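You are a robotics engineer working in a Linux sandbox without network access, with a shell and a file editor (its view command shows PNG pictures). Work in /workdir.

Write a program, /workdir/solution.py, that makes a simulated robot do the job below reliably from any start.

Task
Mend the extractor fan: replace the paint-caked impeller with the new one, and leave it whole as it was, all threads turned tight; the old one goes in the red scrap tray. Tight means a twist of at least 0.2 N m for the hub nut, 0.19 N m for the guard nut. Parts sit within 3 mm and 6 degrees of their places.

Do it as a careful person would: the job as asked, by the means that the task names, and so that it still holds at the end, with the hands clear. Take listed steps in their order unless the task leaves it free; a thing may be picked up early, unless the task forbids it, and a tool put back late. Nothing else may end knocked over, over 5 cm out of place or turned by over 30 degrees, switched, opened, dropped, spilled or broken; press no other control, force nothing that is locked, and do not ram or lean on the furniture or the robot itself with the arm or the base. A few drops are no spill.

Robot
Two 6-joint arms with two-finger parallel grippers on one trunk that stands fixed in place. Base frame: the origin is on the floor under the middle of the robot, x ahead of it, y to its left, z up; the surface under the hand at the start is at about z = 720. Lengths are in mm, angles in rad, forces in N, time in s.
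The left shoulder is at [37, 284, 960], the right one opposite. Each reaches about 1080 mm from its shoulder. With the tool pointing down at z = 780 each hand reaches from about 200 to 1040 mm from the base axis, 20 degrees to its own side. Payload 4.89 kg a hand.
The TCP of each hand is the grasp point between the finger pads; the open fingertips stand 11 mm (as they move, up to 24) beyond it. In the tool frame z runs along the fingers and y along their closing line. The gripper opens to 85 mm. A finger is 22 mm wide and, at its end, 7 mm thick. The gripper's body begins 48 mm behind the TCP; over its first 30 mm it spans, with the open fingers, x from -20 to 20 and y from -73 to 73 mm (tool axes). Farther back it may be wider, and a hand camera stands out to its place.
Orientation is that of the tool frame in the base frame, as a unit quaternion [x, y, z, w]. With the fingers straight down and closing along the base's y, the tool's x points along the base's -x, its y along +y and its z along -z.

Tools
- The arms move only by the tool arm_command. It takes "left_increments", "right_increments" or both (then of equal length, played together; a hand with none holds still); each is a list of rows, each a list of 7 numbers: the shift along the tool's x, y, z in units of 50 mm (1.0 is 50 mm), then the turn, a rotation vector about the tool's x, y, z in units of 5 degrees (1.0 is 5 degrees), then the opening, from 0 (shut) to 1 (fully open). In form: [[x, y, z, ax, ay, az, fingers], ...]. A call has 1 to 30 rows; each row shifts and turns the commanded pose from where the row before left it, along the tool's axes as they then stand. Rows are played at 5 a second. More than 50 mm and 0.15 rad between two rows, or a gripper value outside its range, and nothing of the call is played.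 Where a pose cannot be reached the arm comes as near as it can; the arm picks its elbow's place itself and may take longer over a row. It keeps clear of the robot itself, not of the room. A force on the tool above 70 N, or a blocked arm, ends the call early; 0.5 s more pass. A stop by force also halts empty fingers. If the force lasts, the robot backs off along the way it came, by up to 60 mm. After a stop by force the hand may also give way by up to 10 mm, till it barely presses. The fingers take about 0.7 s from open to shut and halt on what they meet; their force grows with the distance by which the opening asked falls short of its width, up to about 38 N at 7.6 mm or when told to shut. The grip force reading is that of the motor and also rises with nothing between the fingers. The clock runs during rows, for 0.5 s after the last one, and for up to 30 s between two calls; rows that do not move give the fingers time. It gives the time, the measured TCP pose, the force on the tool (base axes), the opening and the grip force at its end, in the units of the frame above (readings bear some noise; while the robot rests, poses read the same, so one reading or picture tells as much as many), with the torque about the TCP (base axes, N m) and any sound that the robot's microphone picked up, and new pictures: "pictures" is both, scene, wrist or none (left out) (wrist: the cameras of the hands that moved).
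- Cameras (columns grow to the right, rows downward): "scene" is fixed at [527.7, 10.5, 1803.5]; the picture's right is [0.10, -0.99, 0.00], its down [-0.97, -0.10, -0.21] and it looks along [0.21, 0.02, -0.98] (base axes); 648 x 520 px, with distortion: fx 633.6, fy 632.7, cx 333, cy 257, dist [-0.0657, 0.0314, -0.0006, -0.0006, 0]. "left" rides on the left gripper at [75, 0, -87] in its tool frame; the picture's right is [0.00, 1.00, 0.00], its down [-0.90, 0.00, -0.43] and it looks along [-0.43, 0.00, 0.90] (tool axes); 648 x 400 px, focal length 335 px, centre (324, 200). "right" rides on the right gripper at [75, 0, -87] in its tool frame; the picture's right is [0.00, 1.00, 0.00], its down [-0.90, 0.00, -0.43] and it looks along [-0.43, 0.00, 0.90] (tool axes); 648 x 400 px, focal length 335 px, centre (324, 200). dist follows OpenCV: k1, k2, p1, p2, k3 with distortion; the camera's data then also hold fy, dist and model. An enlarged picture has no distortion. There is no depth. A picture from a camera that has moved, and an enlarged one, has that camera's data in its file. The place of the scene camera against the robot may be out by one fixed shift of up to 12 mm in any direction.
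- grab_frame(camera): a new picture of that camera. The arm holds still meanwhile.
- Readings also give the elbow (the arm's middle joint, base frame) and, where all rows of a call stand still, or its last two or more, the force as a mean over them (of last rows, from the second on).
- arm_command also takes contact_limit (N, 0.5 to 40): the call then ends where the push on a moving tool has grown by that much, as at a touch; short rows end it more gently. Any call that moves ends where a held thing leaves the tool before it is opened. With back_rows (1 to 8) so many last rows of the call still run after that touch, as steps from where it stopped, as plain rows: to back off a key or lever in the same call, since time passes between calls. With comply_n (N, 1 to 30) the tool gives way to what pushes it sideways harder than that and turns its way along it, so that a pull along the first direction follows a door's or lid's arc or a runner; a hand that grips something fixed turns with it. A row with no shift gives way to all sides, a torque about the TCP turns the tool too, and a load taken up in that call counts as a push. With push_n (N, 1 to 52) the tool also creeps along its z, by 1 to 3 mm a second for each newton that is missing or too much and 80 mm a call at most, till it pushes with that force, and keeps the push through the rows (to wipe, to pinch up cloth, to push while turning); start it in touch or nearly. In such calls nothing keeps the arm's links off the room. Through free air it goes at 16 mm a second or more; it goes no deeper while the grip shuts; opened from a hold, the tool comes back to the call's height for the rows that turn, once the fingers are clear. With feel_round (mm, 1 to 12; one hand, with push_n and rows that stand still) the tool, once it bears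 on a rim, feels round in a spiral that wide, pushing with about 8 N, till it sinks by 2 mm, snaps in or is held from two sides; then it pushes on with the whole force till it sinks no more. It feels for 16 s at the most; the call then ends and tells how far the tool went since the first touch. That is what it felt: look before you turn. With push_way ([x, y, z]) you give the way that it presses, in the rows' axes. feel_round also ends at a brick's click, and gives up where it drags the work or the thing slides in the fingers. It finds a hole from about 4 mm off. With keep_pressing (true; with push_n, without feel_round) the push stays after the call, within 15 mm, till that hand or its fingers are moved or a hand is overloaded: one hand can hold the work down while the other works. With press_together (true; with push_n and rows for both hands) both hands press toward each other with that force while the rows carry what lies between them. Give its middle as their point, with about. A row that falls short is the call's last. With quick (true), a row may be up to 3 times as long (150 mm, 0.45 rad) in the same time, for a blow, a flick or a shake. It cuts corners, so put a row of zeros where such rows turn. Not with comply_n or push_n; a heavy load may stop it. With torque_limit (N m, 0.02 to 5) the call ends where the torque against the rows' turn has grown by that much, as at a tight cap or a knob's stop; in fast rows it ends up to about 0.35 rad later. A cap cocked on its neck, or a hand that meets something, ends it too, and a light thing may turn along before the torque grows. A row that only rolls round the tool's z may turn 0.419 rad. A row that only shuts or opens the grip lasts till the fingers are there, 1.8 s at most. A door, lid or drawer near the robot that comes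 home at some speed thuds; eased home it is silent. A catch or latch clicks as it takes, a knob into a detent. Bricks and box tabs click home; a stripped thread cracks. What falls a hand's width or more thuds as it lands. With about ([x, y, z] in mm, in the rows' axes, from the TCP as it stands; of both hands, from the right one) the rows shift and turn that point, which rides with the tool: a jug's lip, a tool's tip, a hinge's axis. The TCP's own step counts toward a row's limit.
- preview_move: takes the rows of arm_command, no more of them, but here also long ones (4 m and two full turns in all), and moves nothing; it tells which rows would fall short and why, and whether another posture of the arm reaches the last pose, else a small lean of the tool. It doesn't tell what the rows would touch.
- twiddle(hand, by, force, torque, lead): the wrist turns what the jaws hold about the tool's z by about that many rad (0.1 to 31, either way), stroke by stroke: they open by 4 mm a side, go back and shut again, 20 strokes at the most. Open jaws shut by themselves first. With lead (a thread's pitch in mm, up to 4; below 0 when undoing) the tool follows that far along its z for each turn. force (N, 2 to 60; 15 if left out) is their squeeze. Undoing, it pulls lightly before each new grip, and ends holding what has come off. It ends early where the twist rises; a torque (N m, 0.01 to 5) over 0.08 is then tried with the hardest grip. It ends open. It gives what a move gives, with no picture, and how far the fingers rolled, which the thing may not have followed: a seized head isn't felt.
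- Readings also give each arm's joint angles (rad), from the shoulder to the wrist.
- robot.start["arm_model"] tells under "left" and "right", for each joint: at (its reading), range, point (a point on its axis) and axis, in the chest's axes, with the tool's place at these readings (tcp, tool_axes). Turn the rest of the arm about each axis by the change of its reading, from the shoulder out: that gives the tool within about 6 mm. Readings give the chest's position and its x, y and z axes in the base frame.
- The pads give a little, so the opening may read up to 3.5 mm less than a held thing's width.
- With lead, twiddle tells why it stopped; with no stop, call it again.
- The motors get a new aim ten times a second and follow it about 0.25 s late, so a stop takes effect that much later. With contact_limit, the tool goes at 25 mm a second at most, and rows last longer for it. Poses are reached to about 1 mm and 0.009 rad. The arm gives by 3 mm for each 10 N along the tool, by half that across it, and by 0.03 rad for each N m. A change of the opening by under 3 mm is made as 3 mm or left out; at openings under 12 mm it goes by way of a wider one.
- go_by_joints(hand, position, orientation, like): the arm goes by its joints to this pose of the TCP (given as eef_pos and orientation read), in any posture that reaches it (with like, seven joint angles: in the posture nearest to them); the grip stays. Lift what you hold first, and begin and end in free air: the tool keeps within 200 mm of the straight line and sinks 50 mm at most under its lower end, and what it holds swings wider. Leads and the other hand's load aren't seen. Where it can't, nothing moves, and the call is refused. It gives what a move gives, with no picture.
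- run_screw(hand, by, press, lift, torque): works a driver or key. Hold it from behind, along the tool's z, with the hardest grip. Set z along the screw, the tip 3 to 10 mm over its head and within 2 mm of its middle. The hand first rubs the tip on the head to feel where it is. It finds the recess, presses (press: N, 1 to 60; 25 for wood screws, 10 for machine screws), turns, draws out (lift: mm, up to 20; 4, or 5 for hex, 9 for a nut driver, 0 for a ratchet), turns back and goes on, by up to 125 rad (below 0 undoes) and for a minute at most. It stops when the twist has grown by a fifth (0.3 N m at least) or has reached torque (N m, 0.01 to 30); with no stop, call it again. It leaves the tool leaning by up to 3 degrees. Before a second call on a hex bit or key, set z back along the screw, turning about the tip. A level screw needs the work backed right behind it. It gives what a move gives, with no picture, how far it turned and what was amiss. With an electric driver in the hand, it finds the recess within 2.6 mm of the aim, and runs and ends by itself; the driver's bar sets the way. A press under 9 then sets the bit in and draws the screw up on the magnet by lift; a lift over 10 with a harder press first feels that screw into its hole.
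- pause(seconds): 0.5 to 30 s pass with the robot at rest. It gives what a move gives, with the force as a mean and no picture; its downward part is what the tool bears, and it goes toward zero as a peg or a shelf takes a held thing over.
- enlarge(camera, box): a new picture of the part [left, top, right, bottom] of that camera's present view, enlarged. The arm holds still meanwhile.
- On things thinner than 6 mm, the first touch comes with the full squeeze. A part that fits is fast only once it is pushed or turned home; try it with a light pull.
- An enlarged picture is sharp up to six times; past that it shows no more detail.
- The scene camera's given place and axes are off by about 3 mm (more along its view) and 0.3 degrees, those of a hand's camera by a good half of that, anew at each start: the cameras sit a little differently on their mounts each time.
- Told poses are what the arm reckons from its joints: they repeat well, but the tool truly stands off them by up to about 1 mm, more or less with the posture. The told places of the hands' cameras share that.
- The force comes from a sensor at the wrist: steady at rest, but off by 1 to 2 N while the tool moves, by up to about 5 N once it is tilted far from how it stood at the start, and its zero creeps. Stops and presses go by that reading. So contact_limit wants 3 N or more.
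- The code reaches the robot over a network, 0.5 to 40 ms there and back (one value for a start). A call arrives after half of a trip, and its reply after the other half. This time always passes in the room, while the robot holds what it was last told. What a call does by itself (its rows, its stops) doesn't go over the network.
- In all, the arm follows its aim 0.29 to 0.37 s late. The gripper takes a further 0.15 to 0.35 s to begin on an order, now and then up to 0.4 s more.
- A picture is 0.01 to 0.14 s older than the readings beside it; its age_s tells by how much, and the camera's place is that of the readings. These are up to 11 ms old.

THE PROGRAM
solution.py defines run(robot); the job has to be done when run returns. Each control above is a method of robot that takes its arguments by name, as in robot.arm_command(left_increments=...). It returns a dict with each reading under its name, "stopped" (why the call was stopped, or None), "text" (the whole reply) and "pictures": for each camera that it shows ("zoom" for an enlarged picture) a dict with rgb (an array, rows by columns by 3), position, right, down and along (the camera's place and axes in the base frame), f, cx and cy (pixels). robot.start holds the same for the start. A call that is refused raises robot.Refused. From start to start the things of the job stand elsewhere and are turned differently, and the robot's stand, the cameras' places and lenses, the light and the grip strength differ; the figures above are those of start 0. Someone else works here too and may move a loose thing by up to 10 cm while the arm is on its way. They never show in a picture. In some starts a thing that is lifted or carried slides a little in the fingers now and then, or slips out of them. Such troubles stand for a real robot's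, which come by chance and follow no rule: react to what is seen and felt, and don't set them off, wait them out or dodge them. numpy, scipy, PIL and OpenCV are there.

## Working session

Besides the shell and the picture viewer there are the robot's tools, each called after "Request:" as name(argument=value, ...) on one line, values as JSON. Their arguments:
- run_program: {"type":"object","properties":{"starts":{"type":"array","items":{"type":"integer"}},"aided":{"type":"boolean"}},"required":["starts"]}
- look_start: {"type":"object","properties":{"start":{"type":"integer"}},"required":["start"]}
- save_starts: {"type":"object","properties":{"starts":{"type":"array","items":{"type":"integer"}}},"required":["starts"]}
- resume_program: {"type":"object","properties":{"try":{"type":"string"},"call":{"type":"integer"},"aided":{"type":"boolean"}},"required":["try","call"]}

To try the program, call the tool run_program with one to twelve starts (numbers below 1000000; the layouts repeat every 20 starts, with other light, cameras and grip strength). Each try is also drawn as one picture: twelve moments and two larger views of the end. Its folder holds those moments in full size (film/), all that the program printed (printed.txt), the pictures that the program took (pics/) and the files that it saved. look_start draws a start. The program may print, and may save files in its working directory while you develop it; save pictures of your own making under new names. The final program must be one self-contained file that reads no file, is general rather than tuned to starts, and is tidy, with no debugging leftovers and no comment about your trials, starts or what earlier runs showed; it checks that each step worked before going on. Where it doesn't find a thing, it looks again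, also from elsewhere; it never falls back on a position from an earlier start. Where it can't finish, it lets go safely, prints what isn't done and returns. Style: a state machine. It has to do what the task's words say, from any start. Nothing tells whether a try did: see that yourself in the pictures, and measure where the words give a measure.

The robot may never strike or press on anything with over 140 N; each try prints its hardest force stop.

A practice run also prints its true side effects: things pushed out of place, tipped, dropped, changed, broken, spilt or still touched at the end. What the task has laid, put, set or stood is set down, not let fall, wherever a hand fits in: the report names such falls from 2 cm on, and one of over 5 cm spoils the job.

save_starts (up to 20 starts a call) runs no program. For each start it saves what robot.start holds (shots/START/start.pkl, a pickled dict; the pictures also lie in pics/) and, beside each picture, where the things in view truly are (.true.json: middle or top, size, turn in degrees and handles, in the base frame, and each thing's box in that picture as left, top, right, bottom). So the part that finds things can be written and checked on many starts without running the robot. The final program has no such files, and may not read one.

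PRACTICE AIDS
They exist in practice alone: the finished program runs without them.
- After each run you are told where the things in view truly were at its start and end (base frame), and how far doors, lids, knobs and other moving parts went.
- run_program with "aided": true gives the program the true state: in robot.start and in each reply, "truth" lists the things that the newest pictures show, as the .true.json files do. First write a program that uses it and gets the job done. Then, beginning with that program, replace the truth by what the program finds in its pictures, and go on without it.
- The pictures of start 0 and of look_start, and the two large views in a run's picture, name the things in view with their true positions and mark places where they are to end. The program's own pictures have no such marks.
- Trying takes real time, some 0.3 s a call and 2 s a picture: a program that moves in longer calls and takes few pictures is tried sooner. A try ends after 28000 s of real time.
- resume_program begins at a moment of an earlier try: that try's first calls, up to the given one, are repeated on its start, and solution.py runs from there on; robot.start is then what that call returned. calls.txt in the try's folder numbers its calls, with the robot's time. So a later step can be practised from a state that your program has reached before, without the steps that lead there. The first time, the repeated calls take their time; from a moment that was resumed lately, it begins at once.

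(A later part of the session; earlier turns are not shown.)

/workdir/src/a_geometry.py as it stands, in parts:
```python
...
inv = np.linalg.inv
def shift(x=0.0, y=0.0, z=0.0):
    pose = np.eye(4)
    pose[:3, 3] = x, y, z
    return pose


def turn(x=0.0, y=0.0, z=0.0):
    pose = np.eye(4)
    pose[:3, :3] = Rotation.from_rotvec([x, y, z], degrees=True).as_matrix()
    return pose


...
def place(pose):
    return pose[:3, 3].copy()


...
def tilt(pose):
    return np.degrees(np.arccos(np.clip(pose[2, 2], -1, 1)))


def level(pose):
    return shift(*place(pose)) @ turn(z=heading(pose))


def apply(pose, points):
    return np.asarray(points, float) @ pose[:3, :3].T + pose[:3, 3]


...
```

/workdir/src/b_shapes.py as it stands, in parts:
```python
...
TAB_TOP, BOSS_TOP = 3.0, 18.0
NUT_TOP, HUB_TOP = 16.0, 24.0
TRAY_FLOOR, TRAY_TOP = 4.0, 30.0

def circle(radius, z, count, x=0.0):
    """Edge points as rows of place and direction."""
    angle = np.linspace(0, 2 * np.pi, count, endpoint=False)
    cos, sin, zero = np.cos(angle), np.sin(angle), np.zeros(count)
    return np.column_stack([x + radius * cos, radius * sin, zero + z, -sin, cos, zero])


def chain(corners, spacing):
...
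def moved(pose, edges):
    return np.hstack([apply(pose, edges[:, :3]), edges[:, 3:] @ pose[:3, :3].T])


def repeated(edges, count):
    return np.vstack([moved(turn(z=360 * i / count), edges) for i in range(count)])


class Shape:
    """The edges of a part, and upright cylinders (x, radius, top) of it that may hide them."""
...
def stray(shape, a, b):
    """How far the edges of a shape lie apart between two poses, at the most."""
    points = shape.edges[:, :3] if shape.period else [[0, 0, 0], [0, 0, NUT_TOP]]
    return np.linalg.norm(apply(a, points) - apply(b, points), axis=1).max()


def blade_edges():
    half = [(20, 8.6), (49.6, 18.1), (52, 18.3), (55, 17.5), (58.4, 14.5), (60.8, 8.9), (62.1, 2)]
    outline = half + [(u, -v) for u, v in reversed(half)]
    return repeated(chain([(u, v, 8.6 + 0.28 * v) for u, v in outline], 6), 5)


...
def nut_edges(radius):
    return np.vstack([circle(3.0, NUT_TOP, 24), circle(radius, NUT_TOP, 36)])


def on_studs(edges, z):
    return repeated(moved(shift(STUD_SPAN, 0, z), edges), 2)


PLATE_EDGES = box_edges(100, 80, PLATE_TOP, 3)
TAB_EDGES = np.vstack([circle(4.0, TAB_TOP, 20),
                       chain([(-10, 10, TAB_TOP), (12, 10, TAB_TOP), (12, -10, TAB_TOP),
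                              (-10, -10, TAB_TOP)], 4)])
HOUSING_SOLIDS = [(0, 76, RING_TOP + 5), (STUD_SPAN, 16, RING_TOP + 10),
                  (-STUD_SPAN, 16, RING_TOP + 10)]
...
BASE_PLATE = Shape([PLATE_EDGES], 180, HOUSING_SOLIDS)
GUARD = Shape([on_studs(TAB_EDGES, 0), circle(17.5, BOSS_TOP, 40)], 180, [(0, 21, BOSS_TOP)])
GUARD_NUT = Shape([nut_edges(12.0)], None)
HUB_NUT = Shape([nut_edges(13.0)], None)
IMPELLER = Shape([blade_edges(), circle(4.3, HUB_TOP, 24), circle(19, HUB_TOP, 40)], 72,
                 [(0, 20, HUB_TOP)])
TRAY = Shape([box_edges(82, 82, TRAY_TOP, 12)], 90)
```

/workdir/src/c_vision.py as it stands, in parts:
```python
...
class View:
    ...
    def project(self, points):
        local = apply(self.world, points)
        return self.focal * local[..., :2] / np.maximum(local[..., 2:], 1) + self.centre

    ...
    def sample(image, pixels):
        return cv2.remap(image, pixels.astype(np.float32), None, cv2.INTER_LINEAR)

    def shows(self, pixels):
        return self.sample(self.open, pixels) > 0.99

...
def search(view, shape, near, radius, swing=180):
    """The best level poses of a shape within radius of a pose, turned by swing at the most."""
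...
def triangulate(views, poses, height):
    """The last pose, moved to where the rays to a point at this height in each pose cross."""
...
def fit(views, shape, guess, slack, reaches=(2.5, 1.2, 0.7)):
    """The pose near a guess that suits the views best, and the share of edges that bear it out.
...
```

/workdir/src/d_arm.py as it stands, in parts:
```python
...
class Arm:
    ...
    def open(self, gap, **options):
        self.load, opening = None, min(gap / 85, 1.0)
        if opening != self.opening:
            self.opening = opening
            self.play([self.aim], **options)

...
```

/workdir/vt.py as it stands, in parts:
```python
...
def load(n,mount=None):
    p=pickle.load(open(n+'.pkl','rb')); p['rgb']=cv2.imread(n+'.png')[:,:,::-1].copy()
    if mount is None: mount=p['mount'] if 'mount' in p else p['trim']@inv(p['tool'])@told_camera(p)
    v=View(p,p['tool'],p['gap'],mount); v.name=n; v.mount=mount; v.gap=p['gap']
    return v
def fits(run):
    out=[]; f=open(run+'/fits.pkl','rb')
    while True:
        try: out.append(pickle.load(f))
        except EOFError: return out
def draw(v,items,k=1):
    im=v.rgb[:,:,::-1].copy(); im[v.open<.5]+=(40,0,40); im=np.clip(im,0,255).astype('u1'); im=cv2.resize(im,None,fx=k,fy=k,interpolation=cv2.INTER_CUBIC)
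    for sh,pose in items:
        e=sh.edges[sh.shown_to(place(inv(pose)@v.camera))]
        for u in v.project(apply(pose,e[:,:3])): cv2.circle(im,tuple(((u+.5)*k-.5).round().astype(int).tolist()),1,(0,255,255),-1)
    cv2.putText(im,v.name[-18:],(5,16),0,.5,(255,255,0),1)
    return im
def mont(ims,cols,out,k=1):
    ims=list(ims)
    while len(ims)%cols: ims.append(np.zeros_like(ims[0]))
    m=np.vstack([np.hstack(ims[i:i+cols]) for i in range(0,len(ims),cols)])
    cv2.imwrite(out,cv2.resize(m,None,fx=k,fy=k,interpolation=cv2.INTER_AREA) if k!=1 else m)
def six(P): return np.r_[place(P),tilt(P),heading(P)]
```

```bash
cd /workdir && cat > /tmp/m1.py <<'E'
exec(open('/workdir/vt.py').read())
ims=[]
for s in (41,42,45,46,47,48,49,50,51,52,53,54):
  R='runs/022_start%d'%s
  for f in fits(R):
    if f['shape']=='TRAY' and f['share']>.6:
        v=load(R+'/v/%03d'%f['views'][0]); v.open=f['open'][0].astype('f4')
        face=apply(f['pose'],circle(0.65*TRAY.radius,TRAY_TOP,24)[:,:3]); px=v.project(face)[None]; c=v.sample(v.rgb,px)[v.shows(px)]
        print(s,f['views'],f['who'][-8:],len(c),np.sort(c[:,0]/c[:,1:].max(1)).round(1)[::max(1,len(c)//8)])
        if s==42 and 'scrap' in f['who']:
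            im=draw(v,[(TRAY,f['pose'])])
            for u in px[0]: cv2.circle(im,tuple(u.round().astype(int).tolist()),3,(255,0,0),1)
            ims.append(im)
mont(ims,2,'/tmp/a.png')
E
python3 /tmp/m1.py
```

```text
41 [51] ise<find 24 [2.6 2.7 2.9 2.9 2.9 3.  3.4 3.7]
41 [56] impeller 2 [2.  2.8]
42 [51] ise<find 24 [2.5 2.7 2.8 2.9 3.  3.  3.4 3.6]
42 [56] impeller 0 []
42 [57] ise<find 24 [2.5 2.7 2.8 2.9 2.9 3.  3.4 3.6]
42 [62] impeller 0 []
42 [63] ise<find 24 [2.5 2.7 2.8 2.9 3.  3.1 3.5 3.6]
42 [68] impeller 3 [2.  2.4 2.7]
45 [35] ise<find 24 [2.4 2.5 2.7 2.7 2.7 2.8 3.1 3.3]
45 [40] ise<find 24 [2.4 2.5 2.7 2.7 2.8 2.9 3.2 3.5]
45 [48] impeller 1 [1.9]
46 [35] ise<find 24 [2.7 2.9 2.9 3.  3.1 3.2 3.6 3.8]
46 [40] impeller 3 [1.8 2.  2.8]
47 [35] ise<find 23 [2.  2.2 2.3 2.3 2.4 2.5 2.5 2.6 2.7 3.5 4.2 4.5]
47 [40] impeller 3 [1.7 1.8 3.6]
48 [35] ise<find 24 [2.2 2.4 2.5 2.5 2.6 2.6 2.9 3.1]
48 [40] impeller 2 [2.4 3.4]
49 [43] ise<find 24 [2.7 2.8 3.  3.1 3.1 3.2 3.6 3.7]
49 [48] impeller 1 [2.]
50 [35] ise<find 24 [2.3 2.4 2.5 2.5 2.6 2.7 2.8 2.9]
50 [40] impeller 2 [1.7 2.4]
51 [35] ise<find 24 [2.4 2.6 2.7 2.8 2.8 2.9 3.4 3.4]
51 [40] impeller 1 [3.5]
52 [35] ise<find 24 [2.4 2.6 2.7 2.8 2.8 2.9 3.2 3.4]
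52 [40] impeller 3 [1.7 1.9 3.5]
53 [35] ise<find 24 [2.3 2.5 2.6 2.6 2.6 2.7 3.1 3.3]
53 [40] impeller 3 [1.6 1.7 3.4]
54 [38] ise<find 24 [2.3 2.4 2.5 2.6 2.7 2.7 3.  3.1]
54 [43] impeller 3 [1.6 1.7 2.4]
```

View /tmp/a.png

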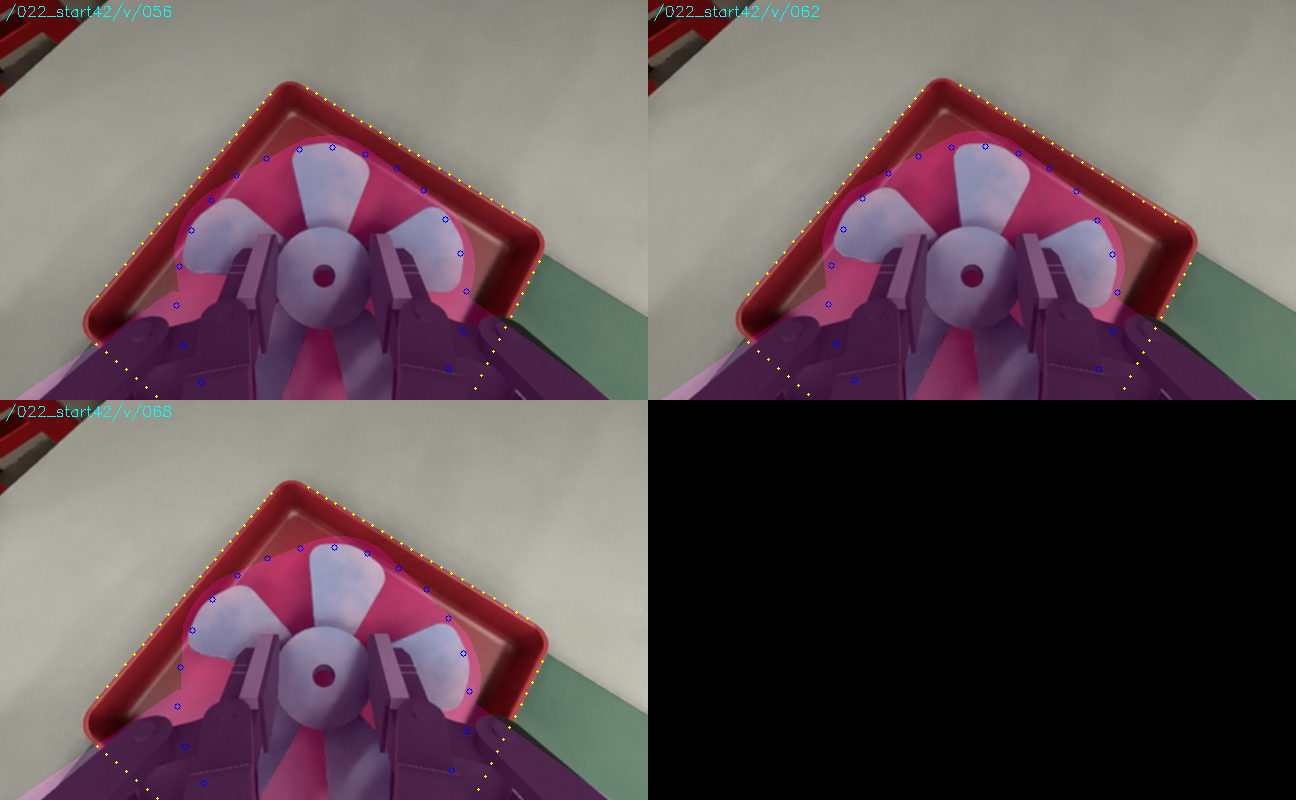

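```bash
cd /workdir && cp -r src src_022 && python3 - <<'E'
import re
p='src/b_shapes.py'; s=open(p).read()
s=s.replace('''NUT_TOP, HUB_TOP = 16.0, 24.0
''','''NUT_TOP, KNURL, HUB_TOP = 16.0, 12.0, 24.0
''')
s=s.replace('''def on_studs(edges, z):''','''def nut_postures(radius):
    """A nut standing on its collar, as it should; upside down; and on its side."""
    collar = [circle(3.0, NUT_TOP, 24), circle(7.0, NUT_TOP, 28)]
    arch = moved(shift(z=radius) @ turn(y=90), circle(radius, KNURL / 2, 36)[10:27])
    flank = chain([(-KNURL / 2, radius, radius), (KNURL / 2, radius, radius)], 1.5)
    return (Shape([nut_edges(radius)], None),
            Shape([*collar, circle(radius, KNURL, 36)], None, [(0, 7.5, NUT_TOP)]),
            Shape([repeated(arch, 2), repeated(flank, 2)], 180))


def on_studs(edges, z):''')
s=s.replace('''GUARD_NUT = Shape([nut_edges(12.0)], None)
HUB_NUT = Shape([nut_edges(13.0)], None)
''','''GUARD_NUT, HUB_NUT = nut_postures(12.0), nut_postures(13.0)
''')
open(p,'w').write(s)
E
cat > /tmp/m2.py <<'E'
exec(open('/workdir/vt.py').read())
M=pickle.load(open('/tmp/mounts.pkl','rb'))
FREE=(5,5,5,6,6,4)
for s in (41,42,45,46,47,48,49,50,51,52,53,54):
  R='runs/022_start%d'%s; out=[]
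  for f in fits(R):
    if f['shape'].endswith('NUT') and f['who'].startswith('measure') and f['share']>.5:
        vs=[load(R+'/v/%03d'%n,M[s][0]) for n in f['views']]; r=[]
        for sh in globals()[f['shape']]:
            ps=[search(v,sh,level(f['pose']),12) for v in vs]
            P,q=fit(vs,sh,triangulate(vs,[p[0][1] for p in ps],16),FREE); r.append(q)
        out.append(f['shape'][0]+'/'.join('%.0f'%(100*q) for q in r))
  print(s,' '.join(out),flush=True)
E
python3 /tmp/m2.py
```

```text
41 G76/52/35 G79/49/49 G82/48/29 H72/49/41 H77/49/40 H79/54/38 H79/52/39 H80/52/38 H78/53/42 H83/50/43 H79/49/35 H71/54/36 G82/49/39 G77/51/44 G77/48/39 G80/45/41 G82/49/36 G74/52/26 G81/52/34 G72/45/33 G82/50/28
42 G75/52/39 G82/52/49 H69/45/41 H77/51/40 H73/50/37 H76/48/41 H75/52/43 H75/53/44 H84/47/37 H69/51/34 G81/50/35 G80/48/46 G78/50/48 G81/53/38 G82/51/46 G82/48/44
45 G73/48/26 G77/49/34 H72/47/35 H77/49/23 H75/43/24 H74/50/43 H72/48/21 H79/43/31 H78/40/27
46 G75/45/37 G80/48/34 H68/44/36 H75/48/35 H76/48/43 H74/48/33 H75/50/42 H74/47/43 H76/49/30
47 G76/45/53 G79/47/43 H66/44/35 H81/47/32 H78/47/33 H79/49/38 H76/45/34 H76/47/32 H76/51/27
48 G78/48/28 G78/48/52 H73/46/36 H79/51/42 H74/48/42 H72/43/37 H74/46/37 H74/48/29 H69/48/35 G82/47/39 G78/48/51 G78/49/38 G75/50/34 G76/47/32 G77/45/33
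49 G78/72/50 G81/69/65 H67/65/50 H78/64/45 H75/60/49 H74/64/46 H80/60/54 H77/62/50 H72/61/52 H73/62/50
50 G78/49/49 G82/49/42 H71/46/38 H73/47/36 H68/47/31 G78/47/38 G78/44/37 G84/47/33 G81/44/17 G82/50/43 G83/41/23
51 G71/55/40 G78/62/59 H70/52/45 H76/56/39 H78/51/39 H74/48/43 H68/55/30 G81/53/59 G81/59/44 G78/49/53 G79/53/32 G81/64/59
52 G72/45/22 G85/46/47 H73/42/36 H73/44/36 H74/48/35 H74/44/27 H73/48/34 H74/48/36 H73/48/37
53 G74/78/48 G76/73/57 H69/63/51 H80/58/42 H74/56/45 H79/60/43 H79/52/42 H78/56/44 H78/52/38
54 G73/45/50 G82/50/23 H70/45/37 H81/48/33 H78/51/34 H74/47/28 H80/49/30 H82/52/31 H79/44/27
```

```bash
cd /workdir && cat > /tmp/m3.py <<'E'
exec(open('/workdir/vt.py').read())
M=pickle.load(open('/tmp/mounts.pkl','rb'))
FREE=(5,5,5,6,6,4)
R='runs/022_start49'; ims=[]
for ns,k,P0 in (((87,88),1,shift(547,-149,720)),((79,80),0,shift(508,-203.5,720))):
    vs=[load(R+'/v/%03d'%n,M[49][0]) for n in ns]
    sh=HUB_NUT[k]
    ps=[search(v,sh,P0,12) for v in vs]
    P,q=fit(vs,sh,triangulate(vs,[p[0][1] for p in ps],16),FREE); print(six(P),q,[p[0][0] for p in ps])
    ims+=[draw(v,[(sh,P)],2)[60:660,350:1000] for v in vs]
mont(ims,2,'/tmp/a.png')
E
python3 /tmp/m3.py
```

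```text
[ 545.54 -148.74  719.75    0.48    0.01] 0.6079545454545454 [np.float64(0.6562070846557617), np.float64(0.7341690930453214)]
[ 505.93 -204.46  720.94    1.42   -0.  ] 0.775 [np.float64(0.8341447194417317), np.float64(0.8731772740681966)]
```

View /tmp/a.png

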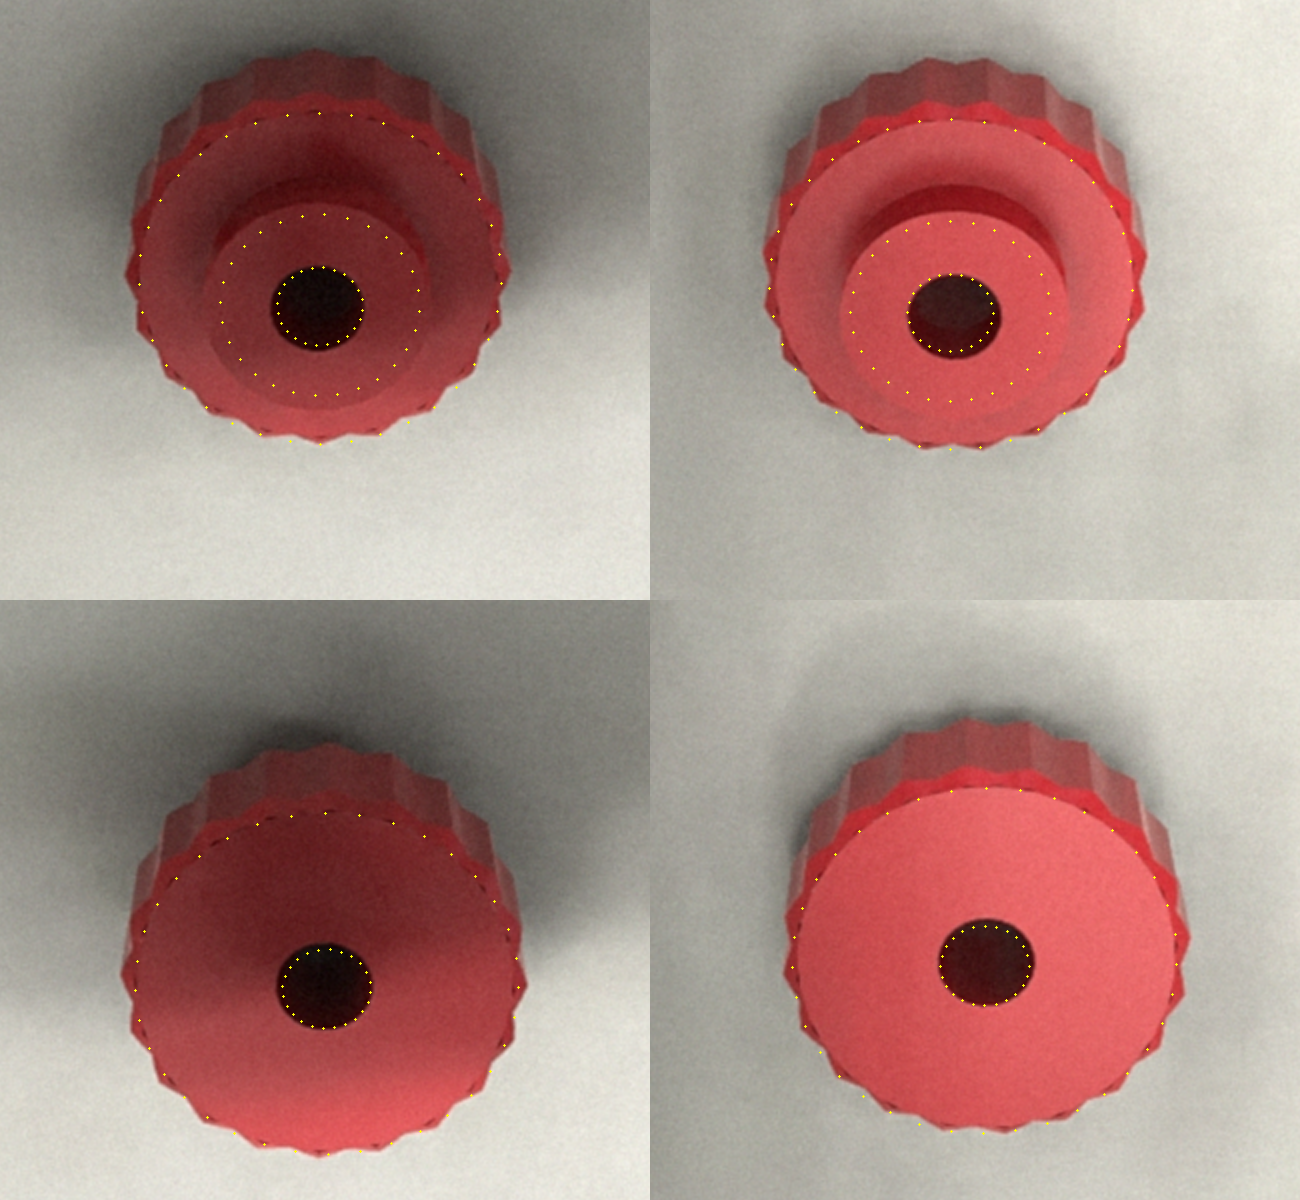

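```bash
cd /workdir && cat > /tmp/m4.py <<'E'
exec(open('/workdir/vt.py').read())
M=pickle.load(open('/tmp/mounts.pkl','rb'))
FREE=(5,5,5,6,6,4)
data={'G':[],'H':[],'I':[]}
for s in (41,45,47,49,50,53):
  R='runs/022_start%d'%s
  for f in fits(R):
    if f['shape'].endswith('NUT') and f['who'].startswith('measure') and f['share']>.5:
        k=f['shape'][0]
        if s==49 and f['views'][0]>=87: k='I'
        if len([1 for d in data[k] if d[0]==s])<3:
            vs=[load(R+'/v/%03d'%n,M[s][0]) for n in f['views']]
            sh=HUB_NUT[1] if k=='I' else globals()[f['shape']][0]
            ps=[search(v,sh,level(f['pose']),12) for v in vs]
            P,q=fit(vs,sh,triangulate(vs,[p[0][1] for p in ps],16),FREE)
            data[k].append((s,vs,P))
def ev(k,sh):
    r=[fit(vs,sh,P,FREE,(1.2,.7)) for s,vs,P in data[k]]
    return '%.2f(z%.1f)'%(np.mean([q for _,q in r]),np.median([(place(p)[2]-720)%85%60 if 0 else place(p)[2] for p,_ in r]))
for k,rims in (('G',(11.8,12,12.2,12.5)),('H',(12.6,12.8,13,13.2))):
    for h in (3,3.15,3.3,3.45):
        print(k,h,[ev(k,Shape([circle(h,16,24),circle(r,16,36)],None)) for r in rims],flush=True)
for c in (7.7,8,8.3):
    print('I',c,[ev('I',Shape([circle(3.3,16,24),circle(c,16,28),circle(13,z,36)],None,[(0,8.5,16)])) for z in (11,11.5,12,12.5,13)],flush=True)
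E
python3 /tmp/m4.py
```

```text
G 3 ['0.80(z805.3)', '0.78(z805.2)', '0.77(z805.1)', '0.75(z804.8)']
G 3.15 ['0.91(z804.9)', '0.90(z805.0)', '0.86(z805.0)', '0.82(z804.9)']
G 3.3 ['0.90(z804.7)', '0.90(z804.7)', '0.90(z804.7)', '0.86(z804.7)']
G 3.45 ['0.89(z804.7)', '0.89(z804.7)', '0.89(z804.7)', '0.86(z804.5)']
H 3 ['0.74(z720.7)', '0.80(z720.5)', '0.75(z720.6)', '0.73(z720.5)']
H 3.15 ['0.88(z720.2)', '0.92(z720.2)', '0.91(z720.4)', '0.84(z720.4)']
H 3.3 ['0.90(z720.0)', '0.91(z720.0)', '0.90(z720.1)', '0.91(z720.0)']
H 3.45 ['0.87(z720.2)', '0.90(z720.0)', '0.89(z720.2)', '0.89(z720.2)']
I 7.7 ['0.88(z720.2)', '0.88(z720.1)', '0.87(z719.9)', '0.78(z719.7)', '0.74(z720.1)']
I 8 ['0.94(z720.0)', '0.95(z720.0)', '0.91(z719.9)', '0.89(z719.9)', '0.79(z720.0)']
I 8.3 ['0.93(z720.0)', '0.92(z720.0)', '0.92(z719.9)', '0.89(z719.9)', '0.85(z719.9)']
```

```bash
cd /workdir && python3 - <<'E'
p='src/b_shapes.py'; s=open(p).read()
s=s.replace('NUT_TOP, KNURL, HUB_TOP = 16.0, 12.0, 24.0','NUT_TOP, KNURL, HUB_TOP = 16.0, 11.0, 24.0')
s=s.replace('circle(3.0, NUT_TOP, 24)','circle(3.3, NUT_TOP, 24)').replace('circle(7.0, NUT_TOP, 28)','circle(8.0, NUT_TOP, 28)').replace('[(0, 7.5, NUT_TOP)]','[(0, 8.5, NUT_TOP)]').replace('nut_postures(13.0)','nut_postures(12.9)')
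open(p,'w').write(s)
E
cat > /tmp/m2.py <<'E'
exec(open('/workdir/vt.py').read())
M=pickle.load(open('/tmp/mounts.pkl','rb'))
FREE=(5,5,5,6,6,4)
for s in (41,42,45,47,49,50,51,53):
  R='runs/022_start%d'%s; out=[]
  for f in fits(R):
    if f['shape'].endswith('NUT') and f['who'].startswith('measure') and f['share']>.5:
        vs=[load(R+'/v/%03d'%n,M[s][0]) for n in f['views']]; r=[]; c=[]
        for sh in globals()[f['shape']]:
            ps=[search(v,sh,level(f['pose']),12) for v in vs]
            P,q=fit(vs,sh,triangulate(vs,[p[0][1] for p in ps],16),FREE); r.append(q); c.append(np.mean([search(v,sh,level(P),2)[0][0] for v in vs]))
        out.append(f['shape'][0]+'/'.join('%.0f'%(100*q) for q in r)+'['+'/'.join('%.0f'%(100*q) for q in c)+']')
  print(s,' '.join(out),flush=True)
E
python3 /tmp/m2.py
cat > /tmp/m5.py <<'E'
exec(open('/workdir/vt.py').read())
M=pickle.load(open('/tmp/mounts.pkl','rb'))
FREE=(5,5,5,6,6,4)
data={'IMPELLER':[],'GUARD':[]}
for s in (41,45,47,49,50,53):
  R='runs/022_start%d'%s
  for f in fits(R):
    if f['shape'] in data and f['who'].startswith('measure') and f['share']>.5:
        vs=[load(R+'/v/%03d'%n) for n in f['views']]
        left=vs[0].tool[2,2]>-.9
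        vs=[load(R+'/v/%03d'%n,M[s][int(left)]) for n in f['views']]
        sh=globals()[f['shape']]; P,q=fit(vs,sh,f['pose'],FREE); data[f['shape']].append((vs,P,q))
for k in data: print(k,np.array([d[2] for d in data[k]]))
def ev(k,sh): return '%.2f'%np.mean([fit(vs,sh,P,FREE,(1.2,.7))[1] for vs,P,q in data[k][::2]])
for h in (3.9,4.1,4.3,4.5): print('imp',h,[ev('IMPELLER',Shape([blade_edges(),circle(h,24,24),circle(r,24,40)],72,[(0,20,24)])) for r in (18.6,19,19.4)],flush=True)
E
python3 /tmp/m5.py
```

```text
41 G90/51/40[78/36/25] G92/48/56[69/36/42] G98/45/35[80/45/21] H90/48/36[88/48/30] H96/49/43[87/44/26] H98/45/43[89/45/27] H98/55/25[89/37/18] H98/53/29[89/41/14] H98/57/29[87/39/15] H100/47/39[90/48/22] H96/44/30[91/52/19] H99/48/41[83/44/25] G98/51/39[83/51/24] G95/50/47[86/50/24] G90/48/48[76/38/35] G98/47/43[81/42/24] G98/49/33[79/34/24] G90/45/42[79/39/26] G95/48/39[82/34/20] G84/41/26[80/36/25] G100/49/35[84/44/22]
42 G88/59/46[79/39/30] G94/58/39[73/36/33] H88/51/33[90/51/28] H92/49/33[89/49/23] H98/48/36[88/50/23] H92/48/41[87/45/24] H88/47/43[89/47/24] H93/47/30[90/44/26] H97/47/32[90/54/33] H97/49/46[84/38/28] G96/49/45[82/42/24] G93/49/50[82/45/23] G90/47/36[82/43/27] G98/44/44[83/48/26] G97/52/39[84/44/26] G98/48/40[84/40/24]
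45 G86/47/38[77/37/27] G90/49/52[72/34/37] H84/35/29[89/52/27] H94/50/25[90/47/14] H86/50/33[90/47/33] H88/47/31[87/46/21] H91/47/35[88/48/33] H98/46/32[87/50/33] H98/44/34[88/49/35]
47 G88/49/36[77/36/35] G88/47/51[71/36/39] H87/45/32[87/47/32] H95/42/17[90/51/15] H89/47/28[90/48/23] H89/46/14[89/50/17] H90/47/22[90/51/15] H88/35/36[89/51/25] H84/37/33[89/52/21]
49 G91/74/64[78/36/28] G92/73/76[75/33/42] H92/69/57[89/47/30] H88/62/45[90/45/21] H95/57/43[86/44/26] H91/53/51[87/41/23] H96/61/45[88/46/26] H78/96/54[75/82/21] H78/95/49[72/81/26] H77/94/54[72/80/26]
50 G87/46/40[77/37/31] G87/56/36[70/31/30] H88/43/25[90/50/19] H97/42/34[88/51/26] H93/47/46[82/43/33] G94/43/40[81/40/26] G88/42/36[83/46/26] G97/43/18[83/44/22] G98/43/28[81/41/23] G98/41/34[80/46/25] G96/44/36[83/35/26]
51 G86/64/54[77/40/28] G88/68/64[71/34/40] H85/57/43[88/45/30] H95/57/31[90/43/14] H88/47/35[89/44/24] H88/54/42[90/45/25] H87/53/42[85/36/30] G97/57/53[82/39/24] G97/58/56[76/42/33] G93/51/40[82/40/25] G96/55/35[85/33/27] G95/63/57[66/37/31]
53 G89/78/58[78/31/30] G89/73/53[72/31/31] H81/62/49[89/44/27] H98/60/43[90/45/24] H88/58/47[89/45/25] H87/49/46[88/44/25] H88/55/41[89/45/22] H89/55/47[89/45/24] H92/57/41[88/41/20]
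IMPELLER [0.86 0.85 0.97 0.84 0.9  0.9  0.82 0.87 0.93 0.9  0.95 0.94 0.77 0.84 0.87 0.76 0.91 0.94 0.85 0.75 0.86 0.9  0.94 0.86 0.89 0.81 0.88 0.89 0.95 0.88 0.9  0.83 0.88 0.9  0.97 0.88 0.93 0.78]
GUARD [0.74 0.72 0.71 0.72 0.73 0.7  0.75 0.78 0.65 0.73]
imp 3.9 ['0.74', '0.83', '0.71']
imp 4.1 ['0.77', '0.89', '0.77']
imp 4.3 ['0.80', '0.90', '0.79']
imp 4.5 ['0.78', '0.89', '0.77']
```

```bash
cd /workdir && cat > /tmp/m6.py <<'E'
exec(open('/workdir/vt.py').read())
M=pickle.load(open('/tmp/mounts.pkl','rb'))
FREE=(5,5,5,6,6,4)
data=[]
for s in (41,42,45,47,48,49,50,51,53):
  R='runs/022_start%d'%s
  for f in fits(R):
    if f['shape']=='GUARD' and f['who'].startswith('measure') and f['share']>.5:
        vs=[load(R+'/v/%03d'%n,M[s][0]) for n in f['views']]
        P,q=fit(vs,GUARD,f['pose'],FREE); data.append((vs,P,q))
print(np.array([d[2] for d in data]))
def mk(h=4,x0=-10,x1=12,y=10,r=17.5,z=18,t=3):
    T=np.vstack([circle(h,t,20),chain([(x0,y,t),(x1,y,t),(x1,-y,t),(x0,-y,t)],4)])
    return Shape([on_studs(T,0),circle(r,z,40)],180,[(0,21,18)])
def ev(**k): return '%.2f'%np.mean([fit(vs,mk(**k),P,FREE,(1.2,.7))[1] for vs,P,q in data[::2]])
for k,vals in dict(h=(3.4,3.7,4,4.3,4.6),x0=(-14,-10,-6),x1=(11,11.5,12,12.5),y=(9.3,9.6,10,10.4),r=(16.8,17.2,17.5,17.8,18.2,19,20),z=(17,17.5,18,18.5),t=(2,2.5,3,3.5)).items():
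    print(k,[(v,ev(**{k:v})) for v in vals],flush=True)
mont([draw(v,[(GUARD,data[i][1])],2) for i in (0,8) for v in data[i][0]][1::2],1,'/tmp/a.png')
E
python3 /tmp/m6.py
```

```text
[0.74 0.72 0.71 0.69 0.73 0.7  0.72 0.73 0.77 0.72 0.65 0.7  0.75 0.78 0.65 0.75 0.76 0.78 0.73]
h [(3.4, '0.64'), (3.7, '0.67'), (4, '0.72'), (4.3, '0.66'), (4.6, '0.56')]
x0 [(-14, '0.72'), (-10, '0.72'), (-6, '0.71')]
x1 [(11, '0.69'), (11.5, '0.72'), (12, '0.72'), (12.5, '0.71')]
y [(9.3, '0.67'), (9.6, '0.73'), (10, '0.72'), (10.4, '0.65')]
r [(16.8, '0.64'), (17.2, '0.69'), (17.5, '0.72'), (17.8, '0.79'), (18.2, '0.81'), (19, '0.77'), (20, '0.84')]
z [(17, '0.70'), (17.5, '0.71'), (18, '0.72'), (18.5, '0.73')]
t [(2, '0.74'), (2.5, '0.73'), (3, '0.72'), (3.5, '0.72')]
```

View /tmp/a.png

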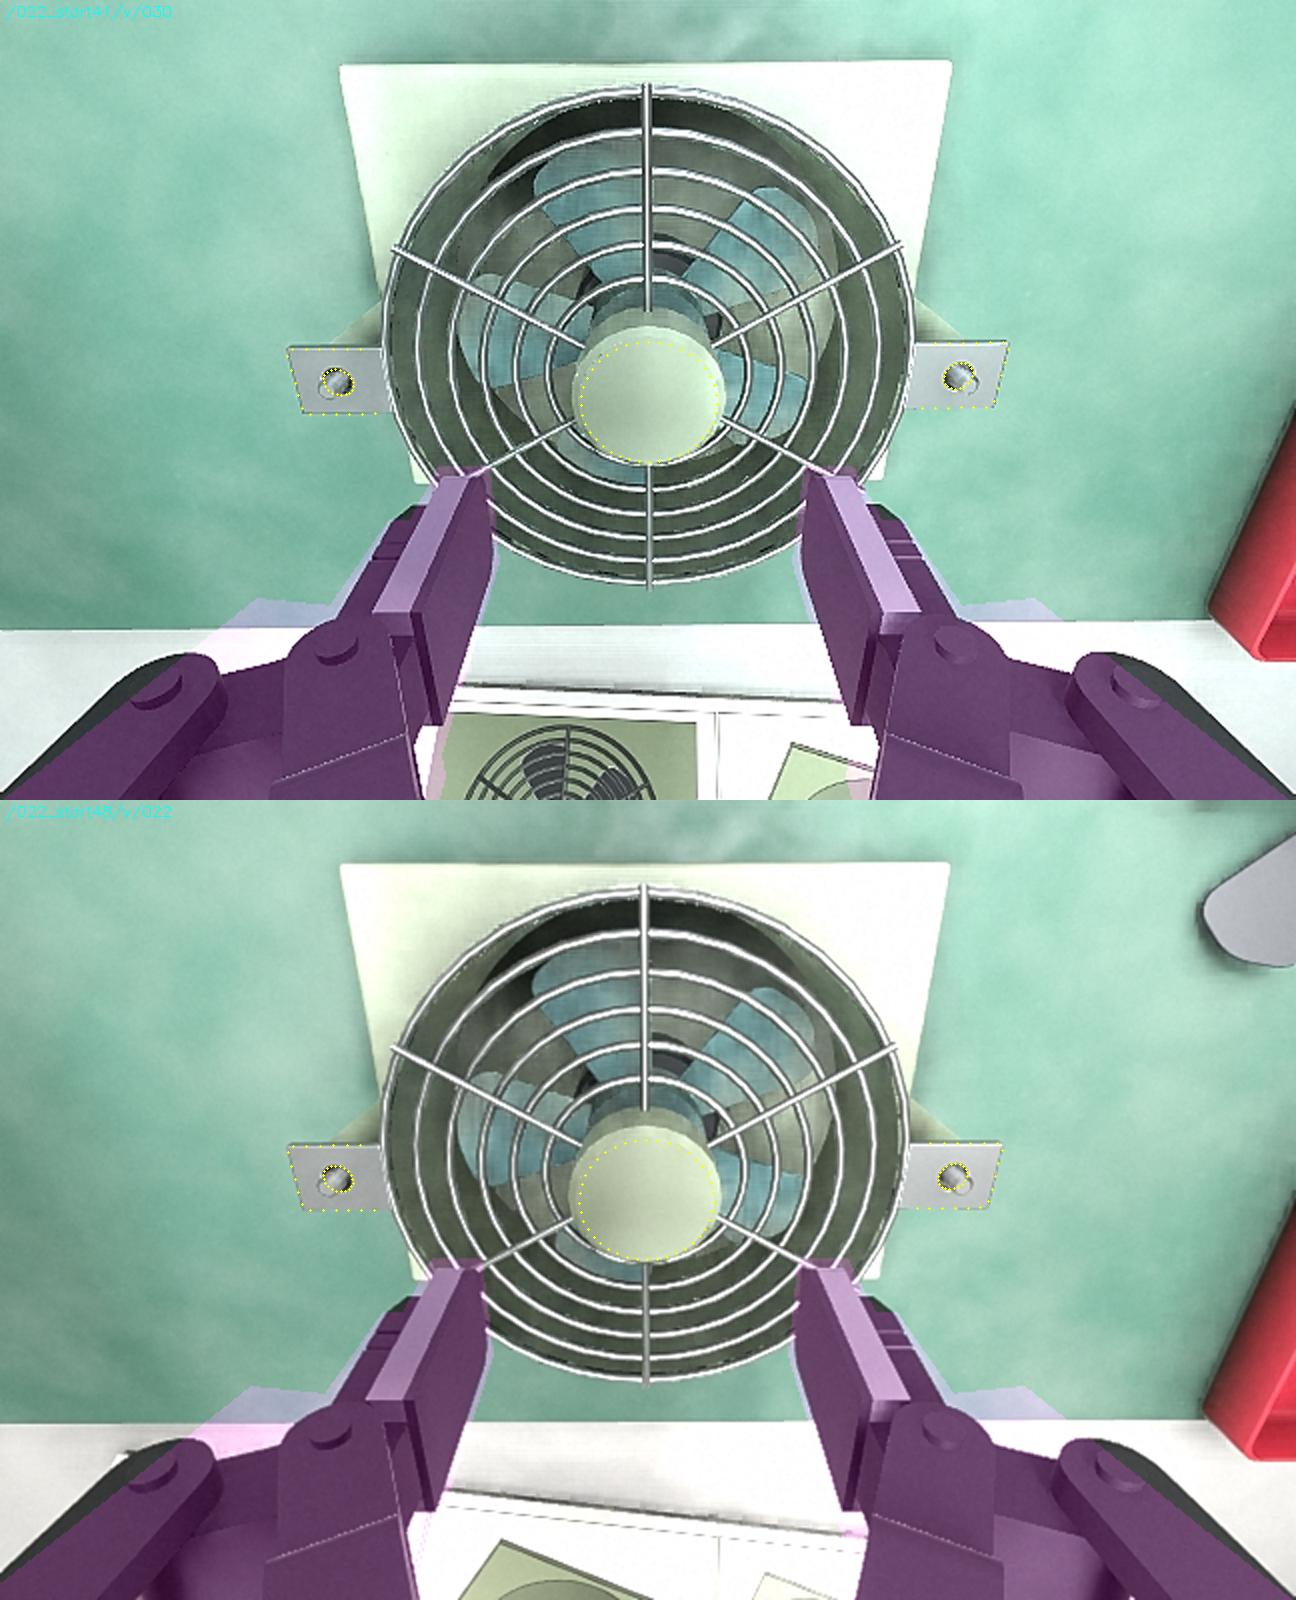

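```bash
cd /workdir && python3 - <<'E'
s=open('/tmp/m6.py').read()
i=s.index('for k,vals in')
s=s[:i]+'''
for z in (14,15,16,17,18): print(z,[(r,ev(r=r,z=z,y=9.8,t=2.5)) for r in (19.2,19.6,20,20.4)],flush=True)
for t in (2,2.5,3): print(t,[(y,ev(r=20,z=16,y=y,t=t)) for y in (9.6,9.8,10)],flush=True)
'''
s=s.replace("def ev(**k): return '%.2f'%np.mean([fit(vs,mk(**k),P,FREE,(1.2,.7))[1] for vs,P,q in data[::2]])",
"def ev(**k):\n    r=[fit(vs,mk(**k),P,FREE) for vs,P,q in data[::2]]\n    return '%.2f z%.1f'%(np.mean([q for _,q in r]),np.median([(place(p)[2]-728+30)%74-30 for p,_ in r]))")
open('/tmp/m6b.py','w').write(s)
E
python3 /tmp/m6b.py
```

```text
[0.74 0.72 0.71 0.69 0.73 0.7  0.72 0.73 0.77 0.72 0.65 0.7  0.75 0.78 0.65 0.75 0.76 0.78 0.73]
14 [(19.2, '0.92 z-0.1'), (19.6, '0.92 z-0.1'), (20, '0.92 z-0.1'), (20.4, '0.92 z-0.1')]
15 [(19.2, '0.92 z-0.1'), (19.6, '0.92 z-0.1'), (20, '0.92 z-0.1'), (20.4, '0.92 z-0.1')]
16 [(19.2, '0.82 z0.0'), (19.6, '0.84 z-0.1'), (20, '0.91 z-0.2'), (20.4, '0.87 z-0.1')]
17 [(19.2, '0.82 z-0.0'), (19.6, '0.85 z-0.2'), (20, '0.90 z-0.3'), (20.4, '0.85 z-0.2')]
18 [(19.2, '0.83 z-0.0'), (19.6, '0.82 z-0.2'), (20, '0.84 z-0.3'), (20.4, '0.82 z-0.3')]
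2 [(9.6, '0.91 z0.3'), (9.8, '0.91 z0.2'), (10, '0.91 z0.2')]
2.5 [(9.6, '0.90 z-0.2'), (9.8, '0.91 z-0.2'), (10, '0.90 z-0.2')]
3 [(9.6, '0.90 z-0.5'), (9.8, '0.90 z-0.6'), (10, '0.89 z-0.6')]
```

```bash
cd /workdir && python3 - <<'E'
p='src/b_shapes.py'; s=open(p).read()
s=s.replace('''TAB_EDGES = np.vstack([circle(4.0, TAB_TOP, 20),
                       chain([(-10, 10, TAB_TOP), (12, 10, TAB_TOP), (12, -10, TAB_TOP),
                              (-10, -10, TAB_TOP)], 4)])
''','''TAB_EDGES = np.vstack([circle(4.0, 0, 20),
                       chain([(-10, 9.8, 0), (12, 9.8, 0), (12, -9.8, 0), (-10, -9.8, 0)], 4)])
''')
s=s.replace('''GUARD = Shape([on_studs(TAB_EDGES, 0), circle(17.5, BOSS_TOP, 40)], 180, [(0, 21, BOSS_TOP)])
''','''GUARD = Shape([on_studs(TAB_EDGES, TAB_TOP - 0.6), circle(20, BOSS_TOP - 1.6, 40)], 180,
              [(0, 21, BOSS_TOP)])
''')
open(p,'w').write(s)
E
cat > /tmp/m7.py <<'E'
exec(open('/workdir/vt.py').read())
M=pickle.load(open('/tmp/mounts.pkl','rb'))
SNUG=(1.5,1.5,.2,.3,.3,3); FREE=(5,5,5,6,6,4)
for s in (41,42,45,46,47,48,49,50,51,52,53,54):
  R='runs/022_start%d'%s; F=fits(R); out=[]
  for i,f in enumerate(F):
    if f['who'].startswith('bring_to_seat'):
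        j=max(k for k in range(i) if F[k]['who'].startswith('pick')); m=max(k for k in range(j) if F[k]['who'].startswith('measure'))
        sh=globals()[f['shape']]; sh=sh[0] if isinstance(sh,tuple) else sh
        P,q0=fit([load(R+'/v/%03d'%n,M[s][0]) for n in F[m]['views']],sh,F[m]['pose'],FREE)
        P=level(P) if tilt(P)<2.5 else P
        a=load(R+'/v/%03d'%F[j]['views'][0],M[s][0]); b=load(R+'/v/%03d'%f['views'][0],M[s][0])
        if not sh.period: P=shift(*place(a.tool)[:2],place(P)[2])
        P,q1=fit([a],sh,P,SNUG); held=inv(a.tool)@P
        Q,q2=fit([b],sh,b.tool@held,SNUG)
        out.append('%s %.2f(%.0f %.0f %.0f)'%(f['shape'][0]+f['shape'][-1],stray(sh,Q,b.tool@held),q0*100,q1*100,q2*100)+('' if sh.period else str(place(held)[:2].round(1))))
  print(s,' | '.join(out),flush=True)
E
python3 /tmp/m7.py
```

```text
41 IR 0.23(90 84 84) | HT 0.04(98 100 100)[-0.3 -0. ] | HT 0.01(98 100 100)[-0.1  0.1] | HT 0.05(98 100 100)[ 0.2 -0. ] | HT 0.05(97 100 100)[-0.5  0. ] | GD 0.31(92 91 94) | GT 0.02(98 98 98)[-0.  -0.1] | GT 0.04(95 98 100)[-0.7 -0. ] | GT 0.03(99 100 100)[ 0.2 -0. ] | GT 0.03(98 98 98)[-0.3 -0.1] | GT 1.89(98 100 100)[ 0.3 -0.1] | GT 0.03(98 100 100)[-0.5 -0.1] | GT 0.02(82 100 100)[-0.2 -0. ] | GT 0.02(100 100 100)[-0.1  0. ]
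42 IR 0.14(93 88 92) | HT 0.06(98 98 100)[ 0.5 -0.1] | HT 0.05(92 96 100)[-0.2 -0.3] | HT 0.05(88 100 100)[-0.2 -0.1] | HT 0.04(98 100 100)[-0.1 -0.2] | GD 0.39(86 77 68) | GT 0.04(96 100 100)[-0.2 -0.2] | GT 0.04(92 100 100)[-0.2 -0.1] | GT 0.05(95 100 100)[-0.3 -0.2] | GT 0.04(98 100 100)[ 0.2 -0.1] | GT 0.04(97 100 100)[ 0.1 -0.2] | GT 0.02(98 100 100)[-0.4 -0.1]
45 IR 0.28(77 85 87) | HT 0.05(95 98 98)[-0.1 -0.1] | HT 0.03(86 100 100)[-0.  -0.1] | HT 0.04(88 100 100)[ 0.1 -0.1] | HT 0.25(91 100 100)[ 0.1 -0.1] | HT 0.04(98 100 100)[-0.3 -0.2] | HT 0.04(97 100 100)[ 0.2 -0.1]
46 IR 0.30(90 77 90) | HT 0.05(83 96 98)[-0.4  0.1] | HT 0.04(90 100 100)[-0. -0.] | HT 0.04(93 98 98)[-0.3  0.1] | HT 0.04(94 98 98)[0.3 0.1] | HT 0.06(94 98 100)[-0.3  0.1] | HT 0.04(94 100 100)[ 0. -0.]
47 IR 0.19(85 84 85) | HT 0.03(95 98 100)[-0.2 -0.1] | HT 0.04(90 100 100)[0.1 0. ] | HT 0.06(89 100 100)[-0.  -0.1] | HT 0.06(89 98 100)[-1.1 -0.1] | HT 0.07(88 98 98)[-0.3  0. ] | HT 0.07(84 100 98)[ 0.2 -0. ]
48 IR 0.12(89 91 94) | HT 0.03(95 100 100)[ 0.4 -0.3] | HT 0.07(90 96 98)[-0.5 -0.2] | HT 0.06(75 100 100)[ 0.4 -0.1] | HT 0.07(83 100 100)[ 0.2 -0.2] | HT 0.04(88 98 98)[-0.3 -0.1] | GD 0.24(95 93 81) | GT 0.04(98 100 100)[-0.1 -0.2] | GT 0.03(95 100 98)[ 0.1 -0.2] | GT 0.03(92 98 98)[-0.4 -0.3] | GT 0.04(92 100 100)[ 0.1 -0.2] | GT 0.02(91 98 100)[-0.1 -0.2] | GT 0.04(91 98 98)[-0.  -0.2]
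49 IR 0.11(89 84 84) | HT 0.03(93 98 100)[-0.3  0.1] | HT 0.03(92 100 100)[0.1 0. ] | HT 0.15(82 84 92)[-0.2  0. ] | HT 0.30(69 83 93)[1.4 0.1] | HT 0.26(69 74 91)[1.  0.1]
50 IR 0.17(90 84 89) | HT 0.03(96 98 100)[-1.5 -0.2] | GD 0.23(96 94 81) | GT 0.04(94 100 100)[-0.4 -0.1] | GT 0.99(88 100 91)[-0.2 -0. ] | GT 2.01(98 98 100)[ 0.7 -0.1] | GT 0.05(98 100 100)[-0.2 -0.1] | GT 0.05(97 100 100)[-0.  -0.1] | GT 0.05(97 100 100)[ 0.3 -0.1]
51 IR 0.33(88 87 90) | HT 0.05(95 98 100)[ 0.5 -0. ] | HT 0.04(91 98 100)[-0.5 -0.1] | HT 0.07(88 96 100)[-0.4 -0. ] | GD 0.43(94 70 77) | GT 0.03(97 98 98)[-0.5  0. ] | GT 0.04(93 98 100)[-1.1 -0. ] | GT 0.03(97 100 100)[-0.1  0. ]
52 IR 0.24(90 84 89) | HT 0.02(88 98 100)[-0.  0.] | HT 0.08(91 96 100)[-0.4 -0.1] | HT 0.03(84 96 98)[-0.3 -0. ] | HT 0.06(91 96 98)[-0.5 -0.1] | HT 0.05(88 98 100)[-0.2  0. ] | HT 0.05(89 98 100)[-0.4  0. ]
53 IR 0.11(93 89 91) | HT 0.04(98 98 100)[ 0.  -0.2] | HT 0.07(88 98 100)[-0.2 -0.2] | HT 0.06(86 98 100)[-0.1 -0.2] | HT 0.05(89 98 100)[-0.1 -0.1] | HT 0.09(89 98 100)[-0.4 -0.3] | HT 0.10(92 98 100)[-0.9 -0.2]
54 IR 0.19(87 76 76) | HT 0.45(95 96 100)[-0.4 -0.2] | HT 0.04(96 98 100)[-0.4 -0.2] | HT 0.03(93 100 100)[-0.  -0.2] | HT 0.06(96 100 100)[-0.1 -0.3] | HT 0.03(99 100 100)[ 0.1 -0.2] | HT 1.67(97 100 98)[-0.1 -0.2]
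```

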